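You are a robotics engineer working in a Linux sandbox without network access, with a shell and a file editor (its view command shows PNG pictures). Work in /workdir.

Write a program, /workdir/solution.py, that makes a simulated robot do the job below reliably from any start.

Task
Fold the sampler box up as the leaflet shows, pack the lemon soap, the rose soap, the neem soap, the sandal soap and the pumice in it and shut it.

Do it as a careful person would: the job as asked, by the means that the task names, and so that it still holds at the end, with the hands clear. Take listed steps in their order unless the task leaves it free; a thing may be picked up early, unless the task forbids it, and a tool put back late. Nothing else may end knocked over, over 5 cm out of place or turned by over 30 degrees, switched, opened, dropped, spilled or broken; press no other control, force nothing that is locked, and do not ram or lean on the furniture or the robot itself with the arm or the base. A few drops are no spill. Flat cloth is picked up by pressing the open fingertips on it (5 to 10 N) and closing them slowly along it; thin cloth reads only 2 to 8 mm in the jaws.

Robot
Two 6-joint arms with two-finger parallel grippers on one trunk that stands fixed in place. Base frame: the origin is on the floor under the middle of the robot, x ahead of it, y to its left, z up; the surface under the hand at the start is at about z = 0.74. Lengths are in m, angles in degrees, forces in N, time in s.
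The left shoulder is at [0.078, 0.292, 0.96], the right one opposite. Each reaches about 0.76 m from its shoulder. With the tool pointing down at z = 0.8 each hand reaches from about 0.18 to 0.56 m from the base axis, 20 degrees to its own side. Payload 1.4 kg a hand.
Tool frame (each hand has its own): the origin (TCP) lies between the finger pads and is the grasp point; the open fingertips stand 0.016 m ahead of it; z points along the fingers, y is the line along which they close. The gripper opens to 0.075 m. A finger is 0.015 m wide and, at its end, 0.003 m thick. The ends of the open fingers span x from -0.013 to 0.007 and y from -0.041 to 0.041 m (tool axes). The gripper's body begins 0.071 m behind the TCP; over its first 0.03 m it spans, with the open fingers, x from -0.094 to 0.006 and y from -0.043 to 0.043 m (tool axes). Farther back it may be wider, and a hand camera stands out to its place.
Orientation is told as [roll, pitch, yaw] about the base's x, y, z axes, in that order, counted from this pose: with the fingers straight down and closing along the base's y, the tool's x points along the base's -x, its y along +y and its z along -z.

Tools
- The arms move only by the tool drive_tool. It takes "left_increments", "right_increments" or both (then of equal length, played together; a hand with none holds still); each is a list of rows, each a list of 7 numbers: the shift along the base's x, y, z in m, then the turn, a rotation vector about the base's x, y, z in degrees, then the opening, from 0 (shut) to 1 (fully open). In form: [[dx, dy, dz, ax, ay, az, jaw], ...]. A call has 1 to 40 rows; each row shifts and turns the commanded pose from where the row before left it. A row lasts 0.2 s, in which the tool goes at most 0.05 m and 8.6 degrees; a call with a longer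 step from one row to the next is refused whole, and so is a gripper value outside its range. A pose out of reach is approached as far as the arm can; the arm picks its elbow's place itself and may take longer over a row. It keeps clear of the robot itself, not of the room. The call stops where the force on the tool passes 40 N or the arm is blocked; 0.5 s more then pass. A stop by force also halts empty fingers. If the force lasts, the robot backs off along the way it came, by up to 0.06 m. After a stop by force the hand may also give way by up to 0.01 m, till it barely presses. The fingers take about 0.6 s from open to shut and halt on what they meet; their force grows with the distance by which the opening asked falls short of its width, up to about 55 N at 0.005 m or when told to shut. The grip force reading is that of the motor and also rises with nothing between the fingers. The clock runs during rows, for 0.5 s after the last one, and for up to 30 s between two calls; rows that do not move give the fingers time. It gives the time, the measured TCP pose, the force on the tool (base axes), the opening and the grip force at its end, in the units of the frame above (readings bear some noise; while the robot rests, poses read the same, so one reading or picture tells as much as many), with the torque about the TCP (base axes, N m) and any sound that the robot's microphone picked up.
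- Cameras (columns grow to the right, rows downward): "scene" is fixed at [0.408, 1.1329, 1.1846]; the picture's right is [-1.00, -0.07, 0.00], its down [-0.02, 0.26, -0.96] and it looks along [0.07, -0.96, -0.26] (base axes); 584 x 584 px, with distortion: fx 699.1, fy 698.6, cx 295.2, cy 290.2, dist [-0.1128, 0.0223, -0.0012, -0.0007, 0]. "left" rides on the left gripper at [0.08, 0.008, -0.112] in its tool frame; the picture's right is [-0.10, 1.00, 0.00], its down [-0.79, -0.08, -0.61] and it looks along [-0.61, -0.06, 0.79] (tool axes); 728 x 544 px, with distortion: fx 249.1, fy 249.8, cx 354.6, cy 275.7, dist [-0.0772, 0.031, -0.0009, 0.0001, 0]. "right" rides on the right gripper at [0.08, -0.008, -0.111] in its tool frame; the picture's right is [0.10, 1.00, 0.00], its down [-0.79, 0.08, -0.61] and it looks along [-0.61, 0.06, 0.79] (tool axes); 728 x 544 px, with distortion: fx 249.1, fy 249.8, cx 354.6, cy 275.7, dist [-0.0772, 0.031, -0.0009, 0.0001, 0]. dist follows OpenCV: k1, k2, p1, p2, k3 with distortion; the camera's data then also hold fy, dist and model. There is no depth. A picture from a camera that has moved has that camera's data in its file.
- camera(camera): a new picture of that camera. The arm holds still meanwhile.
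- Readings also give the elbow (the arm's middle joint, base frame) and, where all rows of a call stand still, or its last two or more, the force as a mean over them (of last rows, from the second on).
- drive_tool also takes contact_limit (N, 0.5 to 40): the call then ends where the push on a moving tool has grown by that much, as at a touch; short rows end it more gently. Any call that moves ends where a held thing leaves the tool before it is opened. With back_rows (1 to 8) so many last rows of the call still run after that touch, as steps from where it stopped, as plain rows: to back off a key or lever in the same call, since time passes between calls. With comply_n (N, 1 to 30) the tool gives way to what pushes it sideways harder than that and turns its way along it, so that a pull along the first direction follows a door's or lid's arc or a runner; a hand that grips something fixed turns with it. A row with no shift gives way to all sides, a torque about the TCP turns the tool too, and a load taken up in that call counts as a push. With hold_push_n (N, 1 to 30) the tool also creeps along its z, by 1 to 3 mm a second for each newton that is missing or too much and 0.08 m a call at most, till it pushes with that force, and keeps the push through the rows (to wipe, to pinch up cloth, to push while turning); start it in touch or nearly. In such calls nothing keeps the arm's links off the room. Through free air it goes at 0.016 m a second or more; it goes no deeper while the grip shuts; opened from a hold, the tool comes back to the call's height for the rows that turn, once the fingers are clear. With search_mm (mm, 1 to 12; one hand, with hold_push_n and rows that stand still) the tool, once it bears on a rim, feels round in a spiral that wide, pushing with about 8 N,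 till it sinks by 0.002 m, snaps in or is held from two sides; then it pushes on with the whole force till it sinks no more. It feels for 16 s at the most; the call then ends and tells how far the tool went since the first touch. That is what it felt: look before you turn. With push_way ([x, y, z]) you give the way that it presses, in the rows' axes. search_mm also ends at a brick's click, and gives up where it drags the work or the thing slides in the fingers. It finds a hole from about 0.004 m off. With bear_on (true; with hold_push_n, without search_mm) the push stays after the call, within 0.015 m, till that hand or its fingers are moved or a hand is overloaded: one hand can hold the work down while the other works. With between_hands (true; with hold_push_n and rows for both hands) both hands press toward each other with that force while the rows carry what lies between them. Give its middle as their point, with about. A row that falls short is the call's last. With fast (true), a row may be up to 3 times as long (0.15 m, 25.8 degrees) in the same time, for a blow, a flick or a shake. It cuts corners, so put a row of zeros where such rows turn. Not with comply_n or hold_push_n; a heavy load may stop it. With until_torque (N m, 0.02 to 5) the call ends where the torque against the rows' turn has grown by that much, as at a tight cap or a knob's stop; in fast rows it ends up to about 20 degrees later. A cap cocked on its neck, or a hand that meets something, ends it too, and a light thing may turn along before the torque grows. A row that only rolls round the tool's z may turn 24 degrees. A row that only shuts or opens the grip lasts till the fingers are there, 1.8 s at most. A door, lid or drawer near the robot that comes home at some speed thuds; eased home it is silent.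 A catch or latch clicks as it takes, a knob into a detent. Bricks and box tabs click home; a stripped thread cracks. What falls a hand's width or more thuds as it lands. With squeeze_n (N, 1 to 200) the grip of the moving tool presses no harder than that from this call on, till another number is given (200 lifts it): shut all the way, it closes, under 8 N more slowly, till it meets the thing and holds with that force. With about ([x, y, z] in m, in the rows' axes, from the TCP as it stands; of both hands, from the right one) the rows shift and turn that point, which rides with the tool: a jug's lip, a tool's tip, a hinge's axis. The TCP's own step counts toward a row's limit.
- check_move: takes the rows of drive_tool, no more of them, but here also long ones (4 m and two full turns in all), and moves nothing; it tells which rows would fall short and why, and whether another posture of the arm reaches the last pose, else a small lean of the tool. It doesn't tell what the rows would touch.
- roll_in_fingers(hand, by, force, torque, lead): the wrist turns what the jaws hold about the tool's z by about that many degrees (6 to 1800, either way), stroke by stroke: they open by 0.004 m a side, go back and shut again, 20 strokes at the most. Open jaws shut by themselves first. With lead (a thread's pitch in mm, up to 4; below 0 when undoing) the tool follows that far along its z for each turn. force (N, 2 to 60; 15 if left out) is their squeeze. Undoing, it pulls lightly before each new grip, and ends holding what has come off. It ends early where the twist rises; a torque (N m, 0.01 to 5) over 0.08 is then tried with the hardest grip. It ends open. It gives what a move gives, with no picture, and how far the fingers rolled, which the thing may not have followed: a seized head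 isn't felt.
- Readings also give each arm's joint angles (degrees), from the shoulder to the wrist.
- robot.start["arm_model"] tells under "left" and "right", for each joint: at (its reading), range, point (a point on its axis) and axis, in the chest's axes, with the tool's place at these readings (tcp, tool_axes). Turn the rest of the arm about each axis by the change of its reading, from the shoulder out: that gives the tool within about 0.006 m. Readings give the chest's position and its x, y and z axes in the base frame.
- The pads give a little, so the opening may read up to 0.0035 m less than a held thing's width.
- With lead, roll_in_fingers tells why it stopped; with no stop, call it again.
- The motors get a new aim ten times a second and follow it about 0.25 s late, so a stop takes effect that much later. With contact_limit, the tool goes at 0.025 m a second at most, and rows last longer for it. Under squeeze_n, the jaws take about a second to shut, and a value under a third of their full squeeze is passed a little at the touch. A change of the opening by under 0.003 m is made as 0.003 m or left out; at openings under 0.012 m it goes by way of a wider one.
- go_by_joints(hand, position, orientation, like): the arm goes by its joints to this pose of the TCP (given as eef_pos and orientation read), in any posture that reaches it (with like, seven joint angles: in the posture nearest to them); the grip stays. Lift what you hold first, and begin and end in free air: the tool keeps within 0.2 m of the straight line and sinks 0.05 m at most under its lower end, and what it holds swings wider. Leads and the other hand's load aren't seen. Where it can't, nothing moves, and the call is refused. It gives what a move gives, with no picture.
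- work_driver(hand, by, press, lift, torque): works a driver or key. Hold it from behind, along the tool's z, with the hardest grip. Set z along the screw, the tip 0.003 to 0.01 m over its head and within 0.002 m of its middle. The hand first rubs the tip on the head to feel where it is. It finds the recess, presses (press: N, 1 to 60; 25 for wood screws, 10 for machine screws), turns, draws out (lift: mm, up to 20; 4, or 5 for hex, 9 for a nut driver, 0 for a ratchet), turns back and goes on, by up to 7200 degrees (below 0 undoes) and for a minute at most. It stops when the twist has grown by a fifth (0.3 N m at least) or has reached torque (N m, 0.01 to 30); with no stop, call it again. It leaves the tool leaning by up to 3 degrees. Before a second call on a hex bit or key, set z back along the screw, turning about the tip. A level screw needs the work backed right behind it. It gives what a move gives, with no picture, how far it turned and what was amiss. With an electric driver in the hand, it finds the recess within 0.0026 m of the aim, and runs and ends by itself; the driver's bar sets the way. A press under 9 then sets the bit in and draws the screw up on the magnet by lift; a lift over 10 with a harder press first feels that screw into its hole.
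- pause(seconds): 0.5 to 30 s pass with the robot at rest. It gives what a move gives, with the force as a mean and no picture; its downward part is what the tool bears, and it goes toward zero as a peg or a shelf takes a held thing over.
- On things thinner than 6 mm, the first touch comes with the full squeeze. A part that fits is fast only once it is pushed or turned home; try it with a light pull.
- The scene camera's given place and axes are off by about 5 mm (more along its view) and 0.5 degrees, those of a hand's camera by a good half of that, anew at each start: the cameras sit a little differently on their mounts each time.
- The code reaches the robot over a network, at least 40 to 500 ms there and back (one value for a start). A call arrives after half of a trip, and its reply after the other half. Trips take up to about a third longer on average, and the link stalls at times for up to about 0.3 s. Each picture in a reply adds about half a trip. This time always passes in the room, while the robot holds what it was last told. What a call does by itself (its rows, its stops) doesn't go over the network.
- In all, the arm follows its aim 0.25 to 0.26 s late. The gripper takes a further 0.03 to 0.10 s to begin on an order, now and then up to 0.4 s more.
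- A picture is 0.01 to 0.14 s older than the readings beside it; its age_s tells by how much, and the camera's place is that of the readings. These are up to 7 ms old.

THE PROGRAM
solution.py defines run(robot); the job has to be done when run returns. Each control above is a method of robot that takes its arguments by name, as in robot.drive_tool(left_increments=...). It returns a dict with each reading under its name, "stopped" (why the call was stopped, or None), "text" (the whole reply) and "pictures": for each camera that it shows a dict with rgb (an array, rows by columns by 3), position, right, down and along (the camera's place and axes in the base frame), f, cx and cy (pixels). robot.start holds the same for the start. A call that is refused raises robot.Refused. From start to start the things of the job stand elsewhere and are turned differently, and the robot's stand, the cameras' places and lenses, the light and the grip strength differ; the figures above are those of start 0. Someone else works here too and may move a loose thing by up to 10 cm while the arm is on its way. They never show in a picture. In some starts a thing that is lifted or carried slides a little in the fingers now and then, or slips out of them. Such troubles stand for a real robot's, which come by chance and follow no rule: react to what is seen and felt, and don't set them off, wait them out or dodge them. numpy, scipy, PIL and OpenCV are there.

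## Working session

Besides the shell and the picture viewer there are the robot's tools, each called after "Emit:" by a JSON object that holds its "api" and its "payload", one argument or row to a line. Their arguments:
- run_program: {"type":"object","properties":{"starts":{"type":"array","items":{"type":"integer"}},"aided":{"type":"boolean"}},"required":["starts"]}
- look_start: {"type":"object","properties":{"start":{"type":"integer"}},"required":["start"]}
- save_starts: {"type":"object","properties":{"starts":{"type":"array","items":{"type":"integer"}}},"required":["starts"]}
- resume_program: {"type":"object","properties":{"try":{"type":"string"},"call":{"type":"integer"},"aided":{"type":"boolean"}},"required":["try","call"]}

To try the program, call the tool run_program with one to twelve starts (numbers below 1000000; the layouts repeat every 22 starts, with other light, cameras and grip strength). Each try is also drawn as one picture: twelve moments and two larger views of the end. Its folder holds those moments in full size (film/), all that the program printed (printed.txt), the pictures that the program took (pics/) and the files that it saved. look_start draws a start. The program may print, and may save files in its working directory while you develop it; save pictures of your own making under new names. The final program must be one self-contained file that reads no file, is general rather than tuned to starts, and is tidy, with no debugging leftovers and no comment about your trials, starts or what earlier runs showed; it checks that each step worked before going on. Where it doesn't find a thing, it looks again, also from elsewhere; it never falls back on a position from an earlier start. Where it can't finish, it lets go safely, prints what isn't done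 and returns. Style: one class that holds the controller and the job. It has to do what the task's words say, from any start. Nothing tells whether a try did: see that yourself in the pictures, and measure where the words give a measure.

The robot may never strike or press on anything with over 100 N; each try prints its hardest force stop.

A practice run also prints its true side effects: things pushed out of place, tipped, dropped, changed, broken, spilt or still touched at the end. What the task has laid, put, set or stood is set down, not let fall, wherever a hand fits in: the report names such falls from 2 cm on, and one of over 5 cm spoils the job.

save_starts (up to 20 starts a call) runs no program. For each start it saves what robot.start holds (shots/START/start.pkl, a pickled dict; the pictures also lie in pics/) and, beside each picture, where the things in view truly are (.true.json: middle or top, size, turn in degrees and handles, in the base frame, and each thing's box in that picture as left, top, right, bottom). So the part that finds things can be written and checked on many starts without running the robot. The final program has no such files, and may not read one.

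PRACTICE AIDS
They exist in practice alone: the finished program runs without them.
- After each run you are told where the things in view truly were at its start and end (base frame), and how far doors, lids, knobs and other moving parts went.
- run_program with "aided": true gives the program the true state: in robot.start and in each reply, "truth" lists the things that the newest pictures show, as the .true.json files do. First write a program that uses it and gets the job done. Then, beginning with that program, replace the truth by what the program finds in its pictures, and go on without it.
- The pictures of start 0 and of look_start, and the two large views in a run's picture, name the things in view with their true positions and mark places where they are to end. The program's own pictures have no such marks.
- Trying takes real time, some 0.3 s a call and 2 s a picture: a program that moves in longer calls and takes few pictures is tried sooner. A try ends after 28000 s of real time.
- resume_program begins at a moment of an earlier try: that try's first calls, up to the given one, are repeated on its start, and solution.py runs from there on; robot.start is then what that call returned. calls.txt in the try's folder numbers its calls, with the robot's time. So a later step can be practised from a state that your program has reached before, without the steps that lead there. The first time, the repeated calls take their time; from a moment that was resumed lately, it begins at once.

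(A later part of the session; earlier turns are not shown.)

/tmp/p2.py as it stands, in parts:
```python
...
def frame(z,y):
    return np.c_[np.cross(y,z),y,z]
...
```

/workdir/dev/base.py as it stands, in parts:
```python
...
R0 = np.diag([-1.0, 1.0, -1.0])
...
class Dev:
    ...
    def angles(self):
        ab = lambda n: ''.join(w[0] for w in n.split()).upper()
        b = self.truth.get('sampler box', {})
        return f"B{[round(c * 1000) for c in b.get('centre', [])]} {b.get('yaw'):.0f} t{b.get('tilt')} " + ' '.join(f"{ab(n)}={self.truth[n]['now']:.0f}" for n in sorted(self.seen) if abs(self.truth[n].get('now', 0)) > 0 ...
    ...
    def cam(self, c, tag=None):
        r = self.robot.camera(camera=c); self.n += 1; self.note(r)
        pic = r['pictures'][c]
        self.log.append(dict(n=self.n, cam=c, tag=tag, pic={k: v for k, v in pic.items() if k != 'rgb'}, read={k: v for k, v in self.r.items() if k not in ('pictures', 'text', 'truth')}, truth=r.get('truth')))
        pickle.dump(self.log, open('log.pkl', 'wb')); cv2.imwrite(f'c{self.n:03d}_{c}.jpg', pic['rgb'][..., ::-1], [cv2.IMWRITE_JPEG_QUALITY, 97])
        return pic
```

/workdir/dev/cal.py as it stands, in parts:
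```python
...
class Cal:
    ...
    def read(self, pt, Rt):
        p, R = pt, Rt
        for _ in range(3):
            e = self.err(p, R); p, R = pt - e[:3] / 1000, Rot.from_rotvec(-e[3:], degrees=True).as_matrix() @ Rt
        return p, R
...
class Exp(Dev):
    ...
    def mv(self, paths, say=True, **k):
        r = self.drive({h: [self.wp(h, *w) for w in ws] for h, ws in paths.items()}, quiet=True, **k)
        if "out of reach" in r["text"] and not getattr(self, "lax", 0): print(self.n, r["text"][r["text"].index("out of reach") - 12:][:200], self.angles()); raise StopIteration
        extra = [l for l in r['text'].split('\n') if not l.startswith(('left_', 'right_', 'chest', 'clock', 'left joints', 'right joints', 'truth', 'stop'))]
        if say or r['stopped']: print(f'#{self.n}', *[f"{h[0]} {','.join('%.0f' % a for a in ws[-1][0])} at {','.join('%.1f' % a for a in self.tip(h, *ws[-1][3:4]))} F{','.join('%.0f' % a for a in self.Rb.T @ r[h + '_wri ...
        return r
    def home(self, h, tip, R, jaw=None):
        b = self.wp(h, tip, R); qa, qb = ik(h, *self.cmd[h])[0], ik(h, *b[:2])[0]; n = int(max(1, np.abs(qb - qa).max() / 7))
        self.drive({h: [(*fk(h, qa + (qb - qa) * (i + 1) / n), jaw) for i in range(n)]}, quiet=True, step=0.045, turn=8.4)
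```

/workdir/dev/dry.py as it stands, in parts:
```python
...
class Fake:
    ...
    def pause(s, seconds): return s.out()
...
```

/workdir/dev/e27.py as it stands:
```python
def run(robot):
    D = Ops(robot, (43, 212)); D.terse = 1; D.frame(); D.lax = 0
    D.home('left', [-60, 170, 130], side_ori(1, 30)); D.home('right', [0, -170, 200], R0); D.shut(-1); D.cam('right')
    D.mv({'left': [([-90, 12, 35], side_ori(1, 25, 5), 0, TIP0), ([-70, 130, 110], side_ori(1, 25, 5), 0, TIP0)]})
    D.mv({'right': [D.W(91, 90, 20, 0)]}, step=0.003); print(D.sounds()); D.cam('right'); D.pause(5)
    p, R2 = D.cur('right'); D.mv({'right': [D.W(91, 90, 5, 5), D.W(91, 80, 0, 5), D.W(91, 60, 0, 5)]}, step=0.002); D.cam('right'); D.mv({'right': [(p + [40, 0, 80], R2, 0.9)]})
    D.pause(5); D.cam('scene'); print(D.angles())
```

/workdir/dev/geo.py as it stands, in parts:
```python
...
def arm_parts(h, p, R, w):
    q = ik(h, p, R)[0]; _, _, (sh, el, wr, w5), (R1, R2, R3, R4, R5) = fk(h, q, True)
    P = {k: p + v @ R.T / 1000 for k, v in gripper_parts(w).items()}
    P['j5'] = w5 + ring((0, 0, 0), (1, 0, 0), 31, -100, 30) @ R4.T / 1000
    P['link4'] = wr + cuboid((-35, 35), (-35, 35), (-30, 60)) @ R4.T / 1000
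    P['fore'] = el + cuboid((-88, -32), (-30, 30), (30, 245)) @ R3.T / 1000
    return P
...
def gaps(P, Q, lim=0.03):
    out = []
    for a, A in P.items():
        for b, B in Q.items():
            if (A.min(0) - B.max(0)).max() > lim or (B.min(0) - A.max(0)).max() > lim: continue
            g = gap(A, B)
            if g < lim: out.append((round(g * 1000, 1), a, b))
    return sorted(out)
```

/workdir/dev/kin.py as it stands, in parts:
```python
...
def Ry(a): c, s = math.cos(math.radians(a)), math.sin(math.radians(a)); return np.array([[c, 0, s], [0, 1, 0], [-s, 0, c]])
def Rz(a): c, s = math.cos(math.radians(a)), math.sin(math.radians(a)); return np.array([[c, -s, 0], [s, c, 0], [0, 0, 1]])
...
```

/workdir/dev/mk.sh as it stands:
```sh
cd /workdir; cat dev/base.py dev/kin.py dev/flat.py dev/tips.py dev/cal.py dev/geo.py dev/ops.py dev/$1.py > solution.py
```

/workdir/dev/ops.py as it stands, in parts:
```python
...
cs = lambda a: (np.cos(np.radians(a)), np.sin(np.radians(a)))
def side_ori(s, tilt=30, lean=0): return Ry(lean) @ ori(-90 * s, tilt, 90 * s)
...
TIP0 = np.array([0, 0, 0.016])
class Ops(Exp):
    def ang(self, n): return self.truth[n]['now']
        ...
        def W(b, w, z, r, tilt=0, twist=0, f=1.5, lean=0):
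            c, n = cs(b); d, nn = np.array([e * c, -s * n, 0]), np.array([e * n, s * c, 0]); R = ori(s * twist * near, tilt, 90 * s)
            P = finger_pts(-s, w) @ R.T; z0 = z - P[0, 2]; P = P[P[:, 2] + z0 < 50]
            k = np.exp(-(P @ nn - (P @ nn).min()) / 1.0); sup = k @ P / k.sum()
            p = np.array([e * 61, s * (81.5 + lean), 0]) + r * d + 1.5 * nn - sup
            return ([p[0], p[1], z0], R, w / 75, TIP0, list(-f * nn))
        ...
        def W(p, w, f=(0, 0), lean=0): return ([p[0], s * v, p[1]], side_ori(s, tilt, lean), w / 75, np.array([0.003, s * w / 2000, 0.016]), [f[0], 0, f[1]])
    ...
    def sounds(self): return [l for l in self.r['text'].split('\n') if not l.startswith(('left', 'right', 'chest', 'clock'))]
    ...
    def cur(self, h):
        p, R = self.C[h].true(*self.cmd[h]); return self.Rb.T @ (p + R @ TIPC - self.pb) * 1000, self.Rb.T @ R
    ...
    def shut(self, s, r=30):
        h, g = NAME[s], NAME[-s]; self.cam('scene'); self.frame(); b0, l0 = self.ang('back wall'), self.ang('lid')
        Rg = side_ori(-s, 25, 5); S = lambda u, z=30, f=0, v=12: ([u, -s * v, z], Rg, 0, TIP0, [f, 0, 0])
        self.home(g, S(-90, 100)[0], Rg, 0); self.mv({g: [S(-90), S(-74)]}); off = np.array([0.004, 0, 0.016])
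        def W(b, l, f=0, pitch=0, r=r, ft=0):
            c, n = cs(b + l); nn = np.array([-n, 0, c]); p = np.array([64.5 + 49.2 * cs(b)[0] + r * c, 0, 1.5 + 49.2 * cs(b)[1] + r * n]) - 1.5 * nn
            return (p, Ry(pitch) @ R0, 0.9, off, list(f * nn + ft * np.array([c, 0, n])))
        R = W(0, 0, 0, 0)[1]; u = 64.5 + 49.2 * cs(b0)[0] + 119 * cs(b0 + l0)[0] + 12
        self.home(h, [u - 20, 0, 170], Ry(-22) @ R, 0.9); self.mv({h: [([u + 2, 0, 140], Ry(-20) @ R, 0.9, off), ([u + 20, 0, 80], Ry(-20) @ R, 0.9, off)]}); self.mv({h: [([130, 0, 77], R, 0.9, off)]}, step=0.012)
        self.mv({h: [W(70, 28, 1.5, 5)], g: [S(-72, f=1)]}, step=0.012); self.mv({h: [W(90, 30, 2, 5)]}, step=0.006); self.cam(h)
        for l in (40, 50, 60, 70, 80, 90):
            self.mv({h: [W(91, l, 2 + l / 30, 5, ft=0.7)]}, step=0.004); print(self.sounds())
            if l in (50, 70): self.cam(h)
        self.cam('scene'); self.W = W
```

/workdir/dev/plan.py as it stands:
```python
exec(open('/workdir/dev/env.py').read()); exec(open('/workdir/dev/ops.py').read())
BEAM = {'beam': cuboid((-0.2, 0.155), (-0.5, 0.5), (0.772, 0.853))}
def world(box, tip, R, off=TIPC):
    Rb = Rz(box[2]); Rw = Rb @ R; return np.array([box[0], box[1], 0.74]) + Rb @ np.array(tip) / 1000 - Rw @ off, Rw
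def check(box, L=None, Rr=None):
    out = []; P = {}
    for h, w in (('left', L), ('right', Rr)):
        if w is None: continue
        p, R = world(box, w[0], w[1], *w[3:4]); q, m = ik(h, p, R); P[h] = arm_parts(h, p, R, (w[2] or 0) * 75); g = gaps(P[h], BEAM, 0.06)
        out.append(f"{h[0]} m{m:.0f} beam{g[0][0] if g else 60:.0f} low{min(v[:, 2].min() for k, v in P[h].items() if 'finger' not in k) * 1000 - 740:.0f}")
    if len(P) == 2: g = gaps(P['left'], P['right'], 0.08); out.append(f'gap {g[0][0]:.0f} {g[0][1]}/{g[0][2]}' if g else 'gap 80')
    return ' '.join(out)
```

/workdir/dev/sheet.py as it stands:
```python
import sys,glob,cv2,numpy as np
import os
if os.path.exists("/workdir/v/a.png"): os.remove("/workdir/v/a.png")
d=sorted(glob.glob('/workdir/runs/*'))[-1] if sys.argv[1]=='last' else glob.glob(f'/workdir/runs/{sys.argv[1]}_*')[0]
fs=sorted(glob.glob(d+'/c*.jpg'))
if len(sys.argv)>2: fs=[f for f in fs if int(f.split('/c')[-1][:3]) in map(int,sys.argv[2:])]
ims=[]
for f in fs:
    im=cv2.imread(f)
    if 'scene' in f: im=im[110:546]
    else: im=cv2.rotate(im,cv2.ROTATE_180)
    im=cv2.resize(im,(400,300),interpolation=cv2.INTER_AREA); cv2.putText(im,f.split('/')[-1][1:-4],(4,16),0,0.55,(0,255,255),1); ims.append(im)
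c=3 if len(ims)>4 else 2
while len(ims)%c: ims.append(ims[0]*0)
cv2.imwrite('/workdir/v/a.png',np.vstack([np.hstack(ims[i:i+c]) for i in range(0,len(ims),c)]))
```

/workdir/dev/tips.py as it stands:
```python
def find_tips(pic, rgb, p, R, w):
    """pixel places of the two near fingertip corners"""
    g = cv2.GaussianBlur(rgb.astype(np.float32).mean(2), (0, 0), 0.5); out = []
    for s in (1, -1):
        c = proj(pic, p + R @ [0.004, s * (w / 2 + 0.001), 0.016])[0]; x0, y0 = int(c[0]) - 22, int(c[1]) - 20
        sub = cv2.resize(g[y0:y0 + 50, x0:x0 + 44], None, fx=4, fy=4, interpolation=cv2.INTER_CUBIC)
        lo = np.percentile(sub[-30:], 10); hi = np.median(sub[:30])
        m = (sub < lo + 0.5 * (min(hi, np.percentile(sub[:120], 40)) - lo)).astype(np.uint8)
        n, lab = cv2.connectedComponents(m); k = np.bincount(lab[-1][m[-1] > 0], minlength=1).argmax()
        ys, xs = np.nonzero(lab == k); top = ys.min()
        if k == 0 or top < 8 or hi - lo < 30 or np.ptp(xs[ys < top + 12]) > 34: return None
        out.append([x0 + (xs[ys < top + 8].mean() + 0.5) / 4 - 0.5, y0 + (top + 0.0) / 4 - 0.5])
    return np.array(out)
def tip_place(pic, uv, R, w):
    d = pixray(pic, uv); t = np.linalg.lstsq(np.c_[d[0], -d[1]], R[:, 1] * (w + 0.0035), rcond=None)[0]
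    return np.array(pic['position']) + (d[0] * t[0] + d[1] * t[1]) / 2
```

```bash
cd /workdir; sed -i 's/Rg = side_ori(-s, 25, 5); S = lambda u, z=30, f=0, v=12/Rg = side_ori(-s, 52, 8); S = lambda u, z=35, f=0, v=38/' dev/ops.py; sed -i 's/side_ori(1, 25, 5)/side_ori(1, 52, 8)/g; s/\[-90, 12, 35\]/[-85, 38, 35]/' dev/e27.py; sed -i 's/self.home(g, S(-90, 100)\[0\], Rg, 0); self.mv({g: \[S(-90), S(-74)\]})/self.home(g, S(-82, 100)[0], Rg, 0); self.mv({g: [S(-82), S(-72)]})/' dev/ops.py; sh dev/mk.sh e27; python3 dev/dry.py 43 212
```

```text
REACH gap (np.float64(11.8), 'cam', 'beam') {'left': array([ 0.202, -0.087,  0.868]), 'right': array([ 0.329, -0.277,  0.958])}
REACH gap (np.float64(9.2), 'body', 'beam') {'left': array([ 0.212, -0.087,  0.805]), 'right': array([ 0.329, -0.277,  0.958])}
REACH gap (np.float64(9.2), 'body', 'beam') {'left': array([ 0.212, -0.087,  0.805]), 'right': array([ 0.459, -0.087,  0.92 ])}
REACH gap (np.float64(9.2), 'body', 'beam') {'left': array([ 0.212, -0.087,  0.805]), 'right': array([ 0.504, -0.078,  0.832])}
REACH gap (np.float64(9.2), 'body', 'beam') {'left': array([ 0.212, -0.087,  0.805]), 'right': array([ 0.436, -0.09 ,  0.833])}
REACH gap (np.float64(10.9), 'body', 'beam') {'left': array([ 0.215, -0.087,  0.806]), 'right': array([ 0.382, -0.1  ,  0.836])}
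REACH gap (np.float64(10.9), 'body', 'beam') {'left': array([ 0.215, -0.087,  0.806]), 'right': array([ 0.354, -0.105,  0.836])}
REACH gap (np.float64(10.9), 'body', 'beam') {'left': array([ 0.215, -0.087,  0.806]), 'right': array([ 0.345, -0.107,  0.833])}
REACH gap (np.float64(10.9), 'body', 'beam') {'left': array([ 0.215, -0.087,  0.806]), 'right': array([ 0.342, -0.107,  0.829])}
REACH gap (np.float64(10.9), 'body', 'beam') {'left': array([ 0.215, -0.087,  0.806]), 'right': array([ 0.34 , -0.108,  0.824])}
REACH gap (np.float64(10.9), 'body', 'beam') {'left': array([ 0.215, -0.087,  0.806]), 'right': array([ 0.34 , -0.107,  0.819])}
REACH gap (np.float64(10.9), 'body', 'beam') {'left': array([ 0.215, -0.087,  0.806]), 'right': array([ 0.34 , -0.107,  0.813])}
REACH gap (np.float64(10.9), 'body', 'beam') {'left': array([ 0.215, -0.087,  0.806]), 'right': array([ 0.343, -0.106,  0.807])}
REACH gap (np.float64(10.7), 'cam', 'beam') {'left': array([0.2  , 0.005, 0.879]), 'right': array([ 0.343, -0.106,  0.807])}
REACH gap (np.float64(10.7), 'cam', 'beam') {'left': array([0.2  , 0.005, 0.879]), 'right': array([ 0.349, -0.104,  0.798])}
REACH gap (np.float64(10.7), 'cam', 'beam') {'left': array([0.2  , 0.005, 0.879]), 'right': array([ 0.346, -0.106,  0.824])}
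REACH gap (np.float64(10.7), 'cam', 'beam') {'left': array([0.2  , 0.005, 0.879]), 'right': array([ 0.389, -0.098,  0.878])}
```

```bash
cd /workdir; sed -i 's/side_ori(-s, 52, 8)/side_ori(-s, 52, 13)/' dev/ops.py; sed -i 's/side_ori(1, 52, 8)/side_ori(1, 52, 13)/g' dev/e27.py; sh dev/mk.sh e27; python3 dev/dry.py 43 212 | head -3
```

```text
REACH gap (np.float64(10.9), 'cam', 'beam') {'left': array([0.201, 0.005, 0.878]), 'right': array([ 0.343, -0.106,  0.807])}
REACH gap (np.float64(10.9), 'cam', 'beam') {'left': array([0.201, 0.005, 0.878]), 'right': array([ 0.349, -0.104,  0.798])}
REACH gap (np.float64(10.9), 'cam', 'beam') {'left': array([0.201, 0.005, 0.878]), 'right': array([ 0.346, -0.106,  0.824])}
```

Emit:
{"api": "resume_program", "payload": {
  "try": "043_start20",
  "call": 212,
  "aided": true
}}

```text
start 20: the program ran to its end; ended at 486 s after 30 calls; force stops 0; side effects: none; picture: runs/048_start20/film.png
truly, at the start (base frame, m): sampler box middle [0.349, -0.086, 0.741], turned -91.0 degrees; lemon soap middle [0.315, 0.197, 0.749], turned 10.0 degrees; sampler box inside top [0.35, -0.086, 0.743], turned -91.0 degrees; rose soap middle [0.394, -0.285, 0.749], turned 177.0 degrees; neem soap middle [0.589, 0.128, 0.749], turned 51.0 degrees; sandal soap middle [0.283, -0.295, 0.749], turned -59.0 degrees; pumice middle [0.36, 0.101, 0.749], turned -167.0 degrees; sampler box right side middle [0.347, -0.192, 0.741], turned to -0.0 degrees (shut 90.0, open 0.0); sampler box left front ear middle [0.26, 0.022, 0.741], turned to -0.0 degrees (shut 90.0, open 0.0); sampler box left side middle [0.35, 0.021, 0.741], turned to -0.0 degrees (shut 90.0, open 0.0); sampler box right front ear middle [0.257, -0.19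, 0.741], turned to -0.0 degrees (shut 90.0, open 0.0); sampler box right back ear middle [0.436, -0.193, 0.741], turned to 0.0 degrees (shut 90.0, open 0.0); sampler box front wall middle [0.259, -0.084, 0.741], turned to -0.0 degrees (shut 90.0, open 0.0); sampler box back wall middle [0.438, -0.087, 0.741], turned to -0.0 degrees (shut 90.0, open 0.0); sampler box wall top middle [0.232, -0.084, 0.741], turned to -0.0 degrees (shut 90.0, open 0.0); sampler box inner wall middle [0.204, -0.083, 0.741], turned to 0.0 degrees (shut 90.0, open 0.0)
truly, at the end (base frame, m): sampler box middle [0.224, -0.138, 0.742], turned -78.0 degrees; lemon soap middle [0.315, 0.197, 0.749], turned 10.0 degrees; rose soap middle [0.394, -0.285, 0.749], turned 177.0 degrees; neem soap middle [0.589, 0.128, 0.749], turned 51.0 degrees; sandal soap middle [0.283, -0.295, 0.749], turned -59.0 degrees; pumice middle [0.36, 0.101, 0.749], turned -167.0 degrees; sampler box lid flap middle [0.334, -0.116, 0.897], turned to 93.0 degrees (shut 90.0, open 0.0); sampler box lid middle [0.336, -0.115, 0.835], turned to 25.8 degrees (shut 90.0, open 0.0); sampler box left lid wing middle [0.306, -0.047, 0.843], turned to 103.4 degrees (shut 90.0, open 0.0); sampler box right lid wing middle [0.335, -0.19, 0.843], turned to 103.4 degrees (shut 90.0, open 0.0); sampler box left side middle [0.208, -0.059, 0.766], turned to 90.5 degrees (shut 90.0, open 0.0); sampler box back wall middle [0.304, -0.122, 0.76], turned to 47.7 degrees (shut 90.0, open 0.0); sampler box left back ear middle [0.274, -0.073, 0.766], turned to 88.3 degrees (shut 90.0, open 0.0); sampler box right back ear middle [0.295, -0.179, 0.766], turned to 90.0 degrees (shut 90.0, open 0.0); sampler box wall top middle [0.164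, -0.151, 0.791], turned to 80.8 degrees (shut 90.0, open 0.0); sampler box inner wall middle [0.168, -0.15, 0.767], turned to 98.2 degrees (shut 90.0, open 0.0)
truly, parts that move: sampler box right side turns from 90 (shut) to 0 (open) degrees: -0 at the start, -0 to 90.2 on the way, 90.2 at the end; sampler box left front ear turns from 90 (shut) to 0 (open) degrees: -0 at the start, -0 to -0 on the way, -0 at the end; sampler box left side turns from 90 (shut) to 0 (open) degrees: -0 at the start, -0 to 90.5 on the way, 90.5 at the end; sampler box right front ear turns from 90 (shut) to 0 (open) degrees: -0 at the start, -0 to 90 on the way, 90 at the end; sampler box right back ear turns from 90 (shut) to 0 (open) degrees: 0 at the start, 0 to 90.1 on the way, 90 at the end; sampler box front wall turns from 90 (shut) to 0 (open) degrees: -0 at the start, -0 to 90.5 on the way, 90.5 at the end; sampler box back wall turns from 90 (shut) to 0 (open) degrees: -0 at the start, -0 to 90.5 on the way, 47.7 at the end; sampler box wall top turns from 90 (shut) to 0 (open) degrees: -0 at the start, -0 to 80.8 on the way, 80.8 at the end
```

```bash
cd /workdir; cat $(ls -d runs/* | tail -1)/log.txt; python3 dev/sheet.py last
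```

```text
#217 l -72,38,35 at -74.4,38.5,36.0 F-0,1,0   B[304, -109, 741] -80 t0 BW=31 RLW=103
#219 r 203,0,80 at 204.1,-0.3,80.6 F0,-0,0   B[304, -109, 742] -80 t0 LLW=104 L=26 LF=93 RLW=103
#220 r 130,0,77 at 131.3,0.5,77.3 F-0,-1,-0   B[303, -109, 741] -80 t0 BW=40 LLW=104 L=37 LF=93 RLW=103
#221 r 79,0,78 at 80.2,0.4,75.1 F4,-0,1 l -72,38,35 at -73.5,35.8,37.9 F-1,0,3   B[302, -112, 742] -81 t0 BW=65 LLW=104 L=38 LF=93 RLW=103
#222 r 51,0,77 at 59.7,3.0,73.9 F5,0,2   B[302, -112, 741] -81 t0 BW=85 LLW=103 L=29 LF=100
#224 r 45,0,74 at 54.3,4.2,70.3 F5,-1,1   B[299, -113, 741] -82 t0 BW=90 LLW=103 L=23 LF=108
[]
#225 r 41,0,71 at 53.4,4.3,66.6 F4,0,3   B[297, -114, 741] -83 t0 BW=90 LLW=103 L=24 LF=111
[]
#227 r 38,0,67 at 53.8,4.8,62.0 F5,1,4   B[296, -114, 741] -83 t0 BW=90 LLW=103 L=25 LF=111
[]
#228 r 36,0,62 at 56.4,5.0,56.6 F6,-0,4   B[296, -114, 741] -83 t0 BW=90 LLW=103 L=25 LF=111
[]
#230 r 34,0,57 at 57.4,6.0,50.9 F5,-1,3   B[294, -115, 741] -83 t0 BW=90 LLW=103 L=25
[]
#231 r 34,0,52 at 57.3,6.0,49.7 F3,-1,10   B[294, -115, 741] -83 t0 BW=90 LLW=103 L=25
[]
#234 l -70,130,110 at -67.6,130.0,110.4 F0,-3,-1   B[231, -137, 742] -77 t0 BW=53 LLW=103 L=26 LF=93 RLW=103
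#235 r 34,0,52 at 42.8,1.3,40.3 F1,-0,-1   B[227, -138, 741] -78 t0 BW=53 LLW=103 L=26 LF=93 RLW=103
[]
#237 pause 5 B[227, -138, 742] -78 t0 BW=53 LLW=103 L=26 LF=93 RLW=103
#238 r 38,0,67 at 38.0,0.2,64.4 F-1,-0,1   B[224, -138, 742] -78 t0 BW=51 LLW=103 L=26 LF=93 RLW=103
#240 r 90,1,122 at 90.7,0.9,119.2 F-1,-0,-1   B[224, -138, 742] -78 t0 BW=48 LLW=103 L=26 LF=93 RLW=103
#241 pause 5 B[224, -138, 742] -78 t0 BW=48 LLW=103 L=26 LF=93 RLW=103
B[224, -138, 742] -78 t0 BW=48 LLW=103 L=26 LF=93 RLW=103
```

View /workdir/v/a.png

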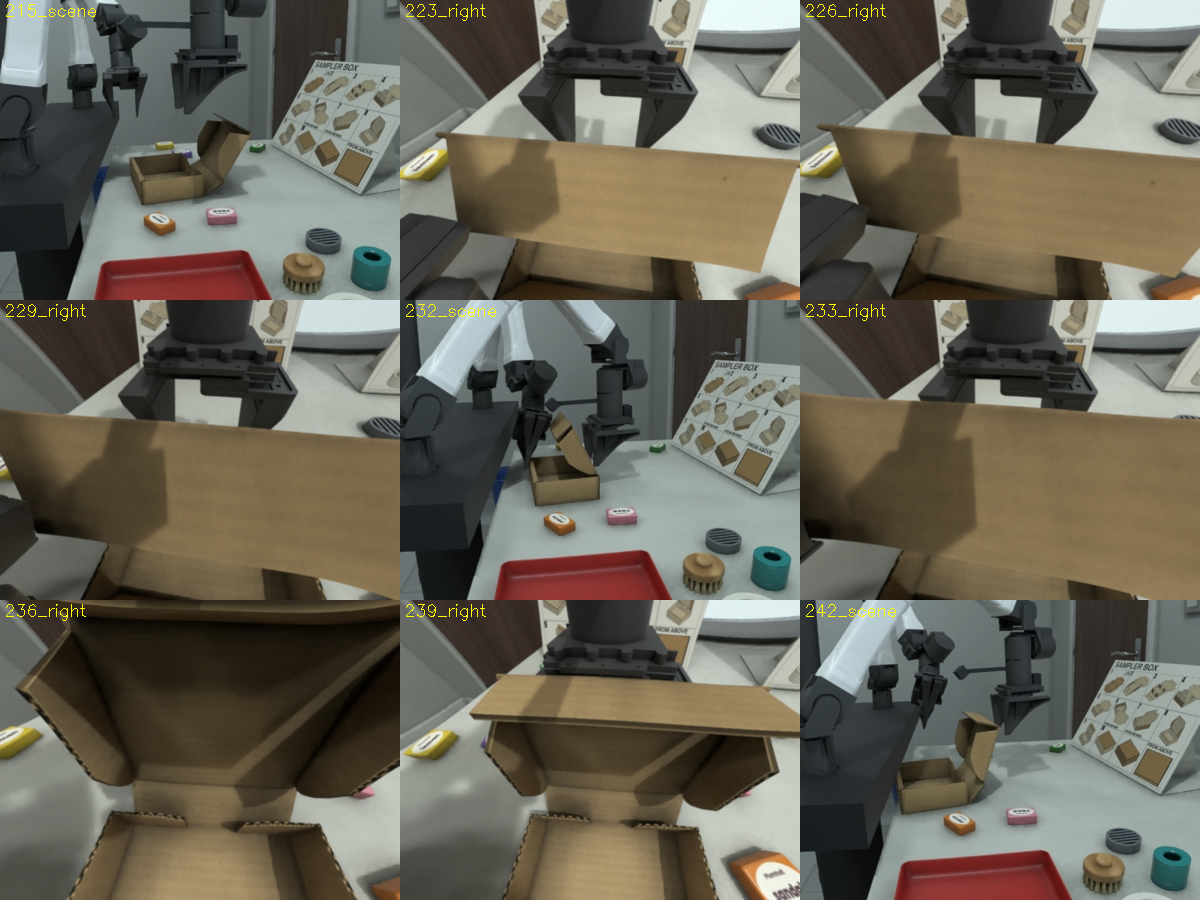

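```bash
cd /workdir; cat > dev/box.py <<'E'
def _both(pts): return np.array(pts + [(u, -v) for u, v in pts[::-1]], float)
# name: parent, a point of the crease, the way from the crease into the panel, outline (mm, flat)
PANELS = {'base': (None, None, None, _both([(-64.5, 81.5), (64.5, 81.5)])),
          'front': ('base', (-64.5, 0), (-1, 0), _both([(-113.6, 83), (-64.5, 83)])),
          'top': ('front', (-113.6, 0), (-1, 0), _both([(-120.2, 79.3), (-113.6, 79.3)])),
          'inner': ('top', (-120.2, 0), (-1, 0), _both([(-166, 76.5), (-120.2, 79.3)])),
          'back': ('base', (64.5, 0), (1, 0), _both([(64.5, 82), (113.7, 82)])),
          'lid': ('back', (113.7, 0), (1, 0), _both([(113.7, 77), (232.9, 77)])),
          'flap': ('lid', (232.9, 0), (1, 0), _both([(232.9, 71.5), (273, 60)]))}
for _s in (1, -1):
    _m = lambda pts: np.array([(u, _s * v) for u, v in pts][::_s], float)
    PANELS['side', _s] = ('base', (0, _s * 81.5), (0, _s), _m([(-61, 130.5), (61, 130.5), (61, 81.5), (-61, 81.5)]))
    PANELS['ear', _s, -1] = (('side', _s), (-61, 0), (-1, 0), _m([(-119.5, 119), (-100, 129), (-61, 129), (-61, 85.5), (-119.5, 85.5)]))
    PANELS['ear', _s, 1] = (('side', _s), (61, 0), (1, 0), _m([(61, 128), (97.5, 128), (117, 118), (117, 85.5), (61, 85.5)]))
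    PANELS['wing', _s] = ('lid', (0, _s * 77), (0, _s), _m([(119, 77), (122, 87), (129, 96), (139, 104), (151, 111), (164, 117.3), (210, 117.3), (225, 77)]))
def panel_frames(ang):
    F = {'base': (np.eye(3), np.zeros(3))}
    for k, (par, o, d, _) in PANELS.items():
        if par is None: continue
        T = Rot.from_rotvec(np.radians(ang.get(k, 0)) * np.array([d[1], -d[0], 0.])).as_matrix(); o = np.array([*o, 1.5]); R, t = F[par]
        F[k] = (R @ T, t + R @ (o - T @ o))
    return F
def box_parts(ang):
    return {k: np.vstack([np.c_[PANELS[k][3], np.full(len(PANELS[k][3]), z)] for z in (0, 3)]) @ R.T + t for k, (R, t) in panel_frames(ang).items()}
TRAY = {'front': 90, 'top': 81, 'inner': 99, **{('side', s): 90 for s in (1, -1)}, **{('ear', s, e): 90 for s in (1, -1) for e in (1, -1)}}
E
cat dev/env.py; cat >> dev/plan.py <<'E'
exec(open('/workdir/dev/box.py').read())
def touch(box, h, w, ang, lim=12, skip=()):
    p, R = world(box, w[0], w[1], *w[3:4]); P = arm_parts(h, p, R, (w[2] or 0) * 75)
    B = {k: np.array([box[0], box[1], 0.74]) + v @ Rz(box[2]).T / 1000 for k, v in box_parts(ang).items()}
    return [(float(g), a, b) for g, a, b in gaps(P, B, lim / 1000) if not a.endswith(tuple(skip) or ('#',))]
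E
cat > /tmp/t.py <<'E'
exec(open('/workdir/dev/plan.py').read())
A=lambda b,l:{**TRAY,'back':b,'lid':l,'flap':100,('wing',1):100,('wing',-1):100}
for v,t,p in ((38,52,13),(62,62,0),(62,62,5),(68,62,5),(70,55,0),(70,45,-10),(40,45,-15),(20,45,-20)):
    w=([-70,v,35],side_ori(1,t,p),0,TIP0)
    print(v,t,p,check((0.30,-0.11,10),w),'|',check((0.36,-0.11,0),w),[ (l,touch((0.30,-0.11,10),'left',w,A(90,l),15,('_0',))[:1]) for l in (30,45,60,75)])
E
python3 /tmp/t.py
```

```text
import sys, glob
for f in ('base','kin','flat','tips','cal','geo'): exec(open(f'/workdir/dev/{f}.py').read())
def rundir(n): return sorted(glob.glob('/workdir/runs/*'))[-1] if n == 'last' else glob.glob(f'/workdir/runs/{int(n):03d}_*')[0]
def cal20():
    C = {h: Cal(h) for h in HANDS}
    for h, d in pickle.load(open('/workdir/runs/008_start20/cal.pkl', 'rb')).items(): C[h].__dict__ = d
    return CTraceback (most recent call last):
  File "/tmp/t.py", line 5, in <module>
    print(v,t,p,check((0.30,-0.11,10),w),'|',check((0.36,-0.11,0),w),[ (l,touch((0.30,-0.11,10),'left',w,A(90,l),15,('_0',))[:1]) for l in (30,45,60,75)])
                                                                          ~~~~~^^^^^^^^^^^^^^^^^^^^^^^^^^^^^^^^^^^^^^^^^^^^^
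  File "<string>", line 17, in touch
  File "<string>", line 36, in gaps
TypeError: '<' not supported between instances of 'tuple' and 'str'
```

```bash
cd /workdir; sed -i 's/    return sorted(out)/    return sorted(out, key=lambda o: o[0])/' dev/geo.py; python3 /tmp/t.py
```

```text
38 52 13 l m37 beam23 low24 | l m47 beam60 low24 [(30, [(0.0, 'finger1_1', 'front')]), (45, [(0.0, 'finger1_1', 'front')]), (60, [(0.0, 'finger1_1', 'front')]), (75, [(0.0, 'finger1_1', 'front')])]
62 62 0 l m22 beam6 low1 | l m35 beam60 low1 [(30, [(0.0, 'finger1_1', 'front')]), (45, [(0.0, 'finger1_1', 'front')]), (60, [(0.0, 'finger1_1', 'front')]), (75, [(0.0, 'finger1_1', 'front')])]
62 62 5 l m23 beam10 low-1 | l m37 beam60 low-1 [(30, [(0.0, 'finger1_1', 'front')]), (45, [(0.0, 'finger1_1', 'front')]), (60, [(0.0, 'finger1_1', 'front')]), (75, [(0.0, 'finger1_1', 'front')])]
68 62 5 l m21 beam9 low-1 | l m36 beam60 low-1 [(30, [(3.2, 'finger1_1', 'front')]), (45, [(3.2, 'finger1_1', 'front')]), (60, [(3.2, 'finger1_1', 'front')]), (75, [(3.2, 'finger1_1', 'front')])]
70 55 0 l m24 beam5 low20 | l m38 beam60 low20 [(30, [(4.4, 'finger1_1', 'front')]), (45, [(4.4, 'finger1_1', 'front')]), (60, [(4.4, 'finger1_1', 'front')]), (75, [(4.4, 'finger1_1', 'front')])]
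70 45 -10 l m30 beam0 low44 | l m39 beam60 low44 [(30, [(4.4, 'finger1_1', 'front')]), (45, [(4.4, 'finger1_1', 'front')]), (60, [(4.4, 'finger1_1', 'front')]), (75, [(4.4, 'finger1_1', 'front')])]
40 45 -15 l m36 beam0 low42 | l m42 beam60 low42 [(30, [(0.9, 'finger1_1', 'front')]), (45, [(0.9, 'finger1_1', 'front')]), (60, [(0.9, 'finger1_1', 'front')]), (75, [(0.9, 'finger1_1', 'front')])]
20 45 -20 l m41 beam0 low40 | l m43 beam57 low40 [(30, [(2.3, 'finger1_1', 'front')]), (45, [(2.3, 'finger1_1', 'front')]), (60, [(2.3, 'finger1_1', 'front')]), (75, [(2.3, 'finger1_1', 'front')])]
```

```bash
cd /workdir; cat > /tmp/t.py <<'E'
exec(open('/workdir/dev/plan.py').read())
A=lambda b,l:{**TRAY,'back':b,'lid':l,'flap':100,('wing',1):100,('wing',-1):100}
for v,t,p,z in ((38,52,13,35),(60,55,0,35),(60,55,5,35),(70,55,5,35),(70,55,0,35),(70,45,-10,35),(40,45,-15,30),(20,45,-20,30),(0,30,-20,20)):
    w=([-71,v,z],side_ori(1,t,p),0,TIP0)
    print(v,t,p,[ (l,*[g for g in touch((0.30,-0.11,10),'left',w,A(90,l),40) if g[2] in ('lid','flap',('wing',1))][:1]) for l in (30,45,60,75,85)])
E
python3 /tmp/t.py
```

```text
38 52 13 [(30, (0.0, 'finger1_3', 'flap')), (45, (0.0, 'finger1_2', 'flap')), (60, (0.0, 'finger1_1', 'flap')), (75, (0.0, 'finger1_1', 'lid')), (85, (0.0, 'finger1_1', 'lid'))]
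60 55 0 [(30, (19.5, 'body', 'flap')), (45, (10.2, 'body', 'lid')), (60, (10.7, 'finger1_1', 'flap')), (75, (6.2, 'finger1_1', 'lid')), (85, (7.3, 'finger1_1', 'lid'))]
60 55 5 [(30, (11.4, 'body', 'flap')), (45, (3.7, 'body', 'lid')), (60, (4.4, 'finger1_3', 'lid')), (75, (2.0, 'finger1_1', 'lid')), (85, (4.7, 'finger1_1', 'lid'))]
70 55 5 [(30, (17.5, 'body', 'flap')), (45, (11.9, 'body', 'lid')), (60, (7.7, 'finger1_2', 'lid')), (75, (5.2, 'finger1_1', 'lid')), (85, (7.5, 'finger1_0', 'flap'))]
70 55 0 [(30, (26.0, 'body', 'flap')), (45, (17.0, 'body', 'lid')), (60, (13.7, 'finger1_2', 'lid')), (75, (9.4, 'finger1_1', 'lid')), (85, (9.9, 'finger1_0', 'flap'))]
70 45 -10 [(30, (30.0, 'body', 'flap')), (45, (24.4, 'finger1_2', 'flap')), (60, (18.4, 'finger1_1', 'flap')), (75, (14.6, 'finger1_0', 'flap')), (85, (14.0, 'finger1_0', 'flap'))]
40 45 -15 [(30, (25.7, 'body', 'flap')), (45, (15.6, 'body', 'flap')), (60, (8.7, 'body', 'lid')), (75, (11.5, 'finger1_2', 'flap')), (85, (8.5, 'finger1_1', 'flap'))]
20 45 -20 [(30, (32.5, 'body', 'flap')), (45, (10.7, 'body', 'flap')), (60, (7.3, 'body', 'flap')), (75, (7.8, 'body', 'lid')), (85, (10.1, 'finger1_2', 'flap'))]
0 30 -20 [(30, (35.9, 'body', 'flap')), (45, (10.7, 'body', 'flap')), (60, (5.8, 'body', 'flap')), (75, (11.4, 'body', 'lid')), (85, (12.8, 'finger1_2', 'flap'))]
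```

```bash
cd /workdir; python3 - <<'E'
s=open('dev/ops.py').read()
s=s.replace("Rg = side_ori(-s, 52, 13); S = lambda u, z=35, f=0, v=38","Rg = side_ori(-s, 55, -3); S = lambda u, z=38, f=0, v=62")
s=s.replace("self.home(g, S(-82, 100)[0], Rg, 0); self.mv({g: [S(-82), S(-72)]});","R1 = side_ori(-s, 50, 13); self.home(g, [-82, -s * 20, 100], R1, 0); self.mv({g: [([-82, -s * 20, 38], R1, 0, TIP0), ([-45, -s * 20, 38], R1, 0, TIP0)]}, step=0.008); self.frame(); self.mv({g: [([-80, -s * 20, 38], R1, 0, TIP0), S(-76), S(-72)]});")
s=s.replace("p = np.array([64.5 + 49.2 * cs(b)[0] + r * c, 0, 1.5","p = np.array([64.5 + 49.2 * cs(b)[0] + r * c, -s * 25, 1.5").replace("([130, 0, 77], R, 0.9, off)","([130, -s * 20, 77], Ry(-8) @ R, 0.9, off)").replace("W(70, 28, 1.5, 5)","W(70, 28, 1.5, 0)").replace("W(90, 30, 2, 5)","W(90, 30, 2, 0)").replace("2 + l / 30, 5, ft","2 + l / 30, 0, ft").replace("Ry(-20) @ R","Ry(-25) @ R").replace("Ry(-22) @ R","Ry(-27) @ R").replace("u + 20, 0, 80","u + 24, 0, 80")
open('dev/ops.py','w').write(s)
E
cat > dev/e27.py <<'E'
def run(robot):
    D = Ops(robot, (43, 212)); D.terse = 1; D.frame(); D.lax = 0
    D.home('left', [-60, 170, 130], side_ori(1, 30)); D.home('right', [0, -170, 200], R0); D.shut(-1); D.cam('right')
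    D.mv({'left': [([-76, 70, 38], side_ori(1, 55, 0), 0, TIP0), ([-60, 150, 110], side_ori(1, 45, 5), 0, TIP0)]})
    D.mv({'right': [D.W(91, 90, 20, 0)]}, step=0.003); print(D.sounds()); D.cam('right'); D.pause(5)
    p, R2 = D.cur('right'); D.mv({'right': [D.W(91, 90, 5, 0), D.W(91, 80, 0, 0), D.W(91, 60, 0, 0)]}, step=0.002); D.cam('right'); D.mv({'right': [(p + [40, 0, 80], R2, 0.9)]})
    D.pause(5); D.cam('scene'); print(D.angles())
E
sh dev/mk.sh e27; python3 dev/dry.py 43 212 | cut -c1-150 | head -20
```

```text
REACH gap (np.float64(0.0), 'body', 'beam') {'left': array([ 0.205, -0.063,  0.809]), 'right': array([ 0.329, -0.277,  0.958])}
REACH gap (np.float64(0.0), 'body', 'beam') {'left': array([ 0.205, -0.063,  0.809]), 'right': array([ 0.458, -0.087,  0.918])}
REACH gap (np.float64(0.0), 'body', 'beam') {'left': array([ 0.205, -0.063,  0.809]), 'right': array([ 0.507, -0.077,  0.831])}
REACH gap (np.float64(0.0), 'body', 'beam') {'left': array([ 0.205, -0.063,  0.809]), 'right': array([ 0.431, -0.071,  0.832])}
REACH gap (np.float64(0.0), 'body', 'beam') {'left': array([ 0.208, -0.063,  0.81 ]), 'right': array([ 0.377, -0.077,  0.835])}
REACH gap (np.float64(0.0), 'body', 'beam') {'left': array([ 0.208, -0.063,  0.81 ]), 'right': array([ 0.348, -0.082,  0.835])}
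REACH gap (np.float64(0.0), 'body', 'beam') {'left': array([ 0.208, -0.063,  0.81 ]), 'right': array([ 0.339, -0.084,  0.832])}
REACH gap (np.float64(0.0), 'body', 'beam') {'left': array([ 0.208, -0.063,  0.81 ]), 'right': array([ 0.335, -0.084,  0.828])}
REACH gap (np.float64(0.0), 'body', 'beam') {'left': array([ 0.208, -0.063,  0.81 ]), 'right': array([ 0.333, -0.084,  0.823])}
REACH gap (np.float64(0.0), 'body', 'beam') {'left': array([ 0.208, -0.063,  0.81 ]), 'right': array([ 0.333, -0.084,  0.818])}
REACH gap (np.float64(0.0), 'body', 'beam') {'left': array([ 0.208, -0.063,  0.81 ]), 'right': array([ 0.334, -0.084,  0.812])}
REACH gap (np.float64(0.0), 'body', 'beam') {'left': array([ 0.208, -0.063,  0.81 ]), 'right': array([ 0.336, -0.083,  0.806])}
```

Emit:
{"api": "resume_program", "payload": {
  "try": "043_start20",
  "call": 212,
  "aided": true
}}

```text
start 20: the program ran to its end; ended at 490 s after 31 calls; force stops 0; side effects: none; picture: runs/049_start20/film.png
truly, at the start (base frame, m): sampler box middle [0.349, -0.086, 0.741], turned -91.0 degrees; lemon soap middle [0.315, 0.197, 0.749], turned 10.0 degrees; sampler box inside top [0.35, -0.086, 0.743], turned -91.0 degrees; rose soap middle [0.394, -0.285, 0.749], turned 177.0 degrees; neem soap middle [0.589, 0.128, 0.749], turned 51.0 degrees; sandal soap middle [0.283, -0.295, 0.749], turned -59.0 degrees; pumice middle [0.36, 0.101, 0.749], turned -167.0 degrees; sampler box right side middle [0.347, -0.192, 0.741], turned to -0.0 degrees (shut 90.0, open 0.0); sampler box left front ear middle [0.26, 0.022, 0.741], turned to -0.0 degrees (shut 90.0, open 0.0); sampler box left side middle [0.35, 0.021, 0.741], turned to -0.0 degrees (shut 90.0, open 0.0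); sampler box right front ear middle [0.257, -0.19, 0.741], turned to -0.0 degrees (shut 90.0, open 0.0); sampler box right back ear middle [0.436, -0.193, 0.741], turned to 0.0 degrees (shut 90.0, open 0.0); sampler box front wall middle [0.259, -0.084, 0.741], turned to -0.0 degrees (shut 90.0, open 0.0); sampler box back wall middle [0.438, -0.087, 0.741], turned to -0.0 degrees (shut 90.0, open 0.0); sampler box wall top middle [0.232, -0.084, 0.741], turned to -0.0 degrees (shut 90.0, open 0.0); sampler box inner wall middle [0.204, -0.083, 0.741], turned to 0.0 degrees (shut 90.0, open 0.0)
truly, at the end (base frame, m): sampler box middle [0.299, -0.115, 0.741], turned -83.0 degrees; lemon soap middle [0.315, 0.197, 0.749], turned 10.0 degrees; sampler box inside top [0.301, -0.115, 0.743], turned -83.0 degrees; rose soap middle [0.394, -0.285, 0.749], turned 177.0 degrees; neem soap middle [0.589, 0.128, 0.749], turned 51.0 degrees; sandal soap middle [0.283, -0.295, 0.749], turned -59.0 degrees; pumice middle [0.36, 0.101, 0.749], turned -167.0 degrees; sampler box lid middle [0.394, -0.103, 0.839], turned to 39.6 degrees (shut 90.0, open 0.0); sampler box lid flap middle [0.374, -0.106, 0.897], turned to 92.5 degrees (shut 90.0, open 0.0); sampler box left lid wing middle [0.367, -0.033, 0.842], turned to 103.4 degrees (shut 90.0, open 0.0); sampler box right lid wing middle [0.386, -0.177, 0.842], turned to 103.4 degrees (shut 90.0, open 0.0); sampler box left back ear middle [0.354, -0.054, 0.766], turned to 88.4 degrees (shut 90.0, open 0.0); sampler box back wall middle [0.379, -0.105, 0.761], turned to 50.5 degrees (shut 90.0, open 0.0); sampler box left side middle [0.288, -0.035, 0.766], turned to 90.5 degrees (shut 90.0, open 0.0); sampler box right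 back ear middle [0.367, -0.161, 0.766], turned to 90.0 degrees (shut 90.0, open 0.0); sampler box wall top middle [0.238, -0.123, 0.791], turned to 80.6 degrees (shut 90.0, open 0.0)
truly, parts that move: sampler box right side turns from 90 (shut) to 0 (open) degrees: -0 at the start, -0 to 90.2 on the way, 90.2 at the end; sampler box left front ear turns from 90 (shut) to 0 (open) degrees: -0 at the start, -0 to -0 on the way, -0 at the end; sampler box left side turns from 90 (shut) to 0 (open) degrees: -0 at the start, -0 to 90.5 on the way, 90.5 at the end; sampler box right front ear turns from 90 (shut) to 0 (open) degrees: -0 at the start, -0 to 89.6 on the way, 89.6 at the end; sampler box right back ear turns from 90 (shut) to 0 (open) degrees: 0 at the start, 0 to 90.1 on the way, 90 at the end; sampler box front wall turns from 90 (shut) to 0 (open) degrees: -0 at the start, -0 to 89.5 on the way, 89.5 at the end; sampler box back wall turns from 90 (shut) to 0 (open) degrees: -0 at the start, -0 to 90.5 on the way, 50.5 at the end; sampler box wall top turns from 90 (shut) to 0 (open) degrees: -0 at the start, -0 to 80.6 on the way, 80.6 at the end
```

```bash
cd /workdir; cat $(ls -d runs/* | tail -1)/log.txt; python3 dev/sheet.py last
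```

```text
#217 l -45,20,38 at -46.1,19.8,40.1 F-1,1,0   B[327, -108, 742] -83 t0 BW=30 LLW=104
#218 l -72,62,38 at -73.3,64.0,38.1 F-0,-0,0   B[327, -108, 742] -83 t0 BW=30 LLW=104
#220 r 207,0,80 at 205.5,-0.6,80.2 F-1,-1,-0   B[327, -108, 742] -83 t0 LLW=104 L=25 LF=93 RLW=103
#221 r 130,20,77 at 133.2,20.2,76.3 F-2,-2,1   B[322, -110, 742] -83 t0 BW=40 LLW=104 L=39 LF=93 RLW=103
#222 r 79,25,78 at 80.9,25.8,75.4 F3,2,-0 l -72,62,38 at -73.9,63.5,37.4 F-1,1,1   B[320, -113, 741] -85 t0 BW=59 LLW=103 L=40 LF=93 RLW=103
#223 r 51,25,77 at 51.6,26.6,75.1 F3,-0,1   B[319, -113, 741] -85 t0 BW=83 LLW=103 L=40 LF=93
#225 r 45,25,74 at 41.6,26.4,73.7 F2,1,2   B[319, -113, 741] -85 t0 BW=90 LLW=103 L=40 LF=93
[]
#226 r 41,25,71 at 41.4,27.3,69.8 F3,1,1   B[319, -114, 741] -85 t0 BW=90 LLW=103 L=45 LF=93
[]
#228 r 38,25,67 at 38.6,27.3,66.1 F3,1,3   B[319, -114, 741] -85 t0 BW=90 LLW=103 L=56 LF=93
[]
#229 r 36,25,62 at 36.0,27.6,61.1 F1,-1,4   B[319, -114, 741] -85 t0 BW=90 LLW=103 L=68 LF=93
[]
#231 r 34,25,57 at 36.4,27.6,59.5 F4,-2,12   B[319, -114, 741] -85 t0 BW=90 LLW=103 L=69 LF=93
[]
#232 r 34,25,52 at 36.2,27.4,58.6 F2,-3,17   B[319, -113, 741] -85 t0 BW=90 LLW=103 L=69 LF=93
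[]
#235 l -60,150,110 at -61.8,150.6,109.4 F-0,0,-2   B[319, -113, 741] -85 t0 BW=90 LLW=103 L=69 LF=93 RLW=103
#236 r 34,25,52 at 34.0,26.3,55.2 F0,-3,30   B[319, -113, 741] -85 t0 BW=90 LLW=103 L=69 LF=92 RLW=103
[]
#238 pause 5 B[319, -113, 741] -85 t0 BW=90 LLW=103 L=69 LF=92 RLW=103
#239 r 38,25,67 at 39.4,27.6,66.3 F-0,-1,1   B[318, -113, 741] -85 t0 BW=90 LLW=103 L=56 LF=92 RLW=103
#241 r 90,25,120 at 89.0,28.5,119.5 F-4,-1,0   B[299, -115, 741] -83 t0 BW=50 LLW=103 L=40 LF=92 RLW=103
#242 pause 5 B[299, -115, 741] -83 t0 BW=50 LLW=103 L=40 LF=92 RLW=103
B[299, -115, 741] -83 t0 BW=50 LLW=103 L=40 LF=92 RLW=103
```

View /workdir/v/a.png

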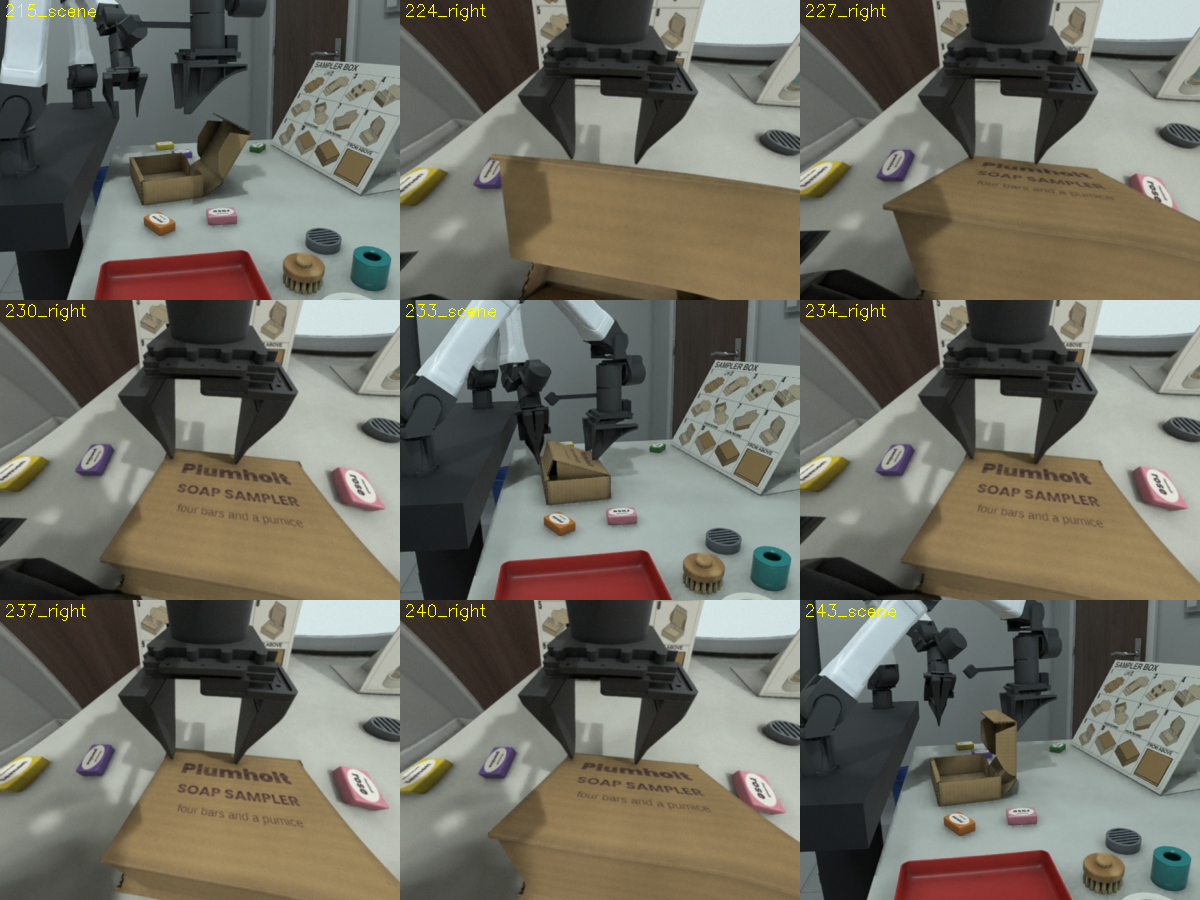

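```bash
cd /workdir; cat > dev/e28.py <<'E'
def run(robot):
    D = Ops(robot, (49, 228)); D.terse = 1; D.frame(); D.lax = 0; off = np.array([0.004, 0, 0.016]); D.pb[0] += 0.003
    def W(b, l, f=0, r=30, ft=0):
        c, n = cs(b + l); nn = np.array([-n, 0, c]); p = np.array([64.5 + 49.2 * cs(b)[0] + r * c, 30, 1.5 + 49.2 * cs(b)[1] + r * n]) - 1.5 * nn
        return (p, R0, 0.9, off, list(f * nn + ft * np.array([c, 0, n])))
    for b, l in ((86, 64), (82, 73), (82, 79), (84, 83), (87, 86), (90, 90)): D.mv({'right': [W(b, l, 4)]}, step=0.003); print(D.sounds())
    D.cam('right'); D.mv({'right': [W(90, 90, 18)]}, step=0.003); print(D.sounds()); D.cam('right'); D.pause(5)
    D.mv({'left': [([-80, 70, 38], side_ori(1, 55, 0), 0, TIP0), ([-60, 150, 110], side_ori(1, 45, 5), 0, TIP0)]})
    D.mv({'right': [W(90, 90, 5), W(90, 80, 0), W(90, 60, 0)]}, step=0.002); D.cam('right'); p, R2 = D.cur('right'); D.mv({'right': [(p + [40, 0, 40], R2, 0.9)]})
    D.pause(5); D.cam('scene'); D.terse = 0; print(D.angles())
E
sh dev/mk.sh e28
```

```text
(no output)
```

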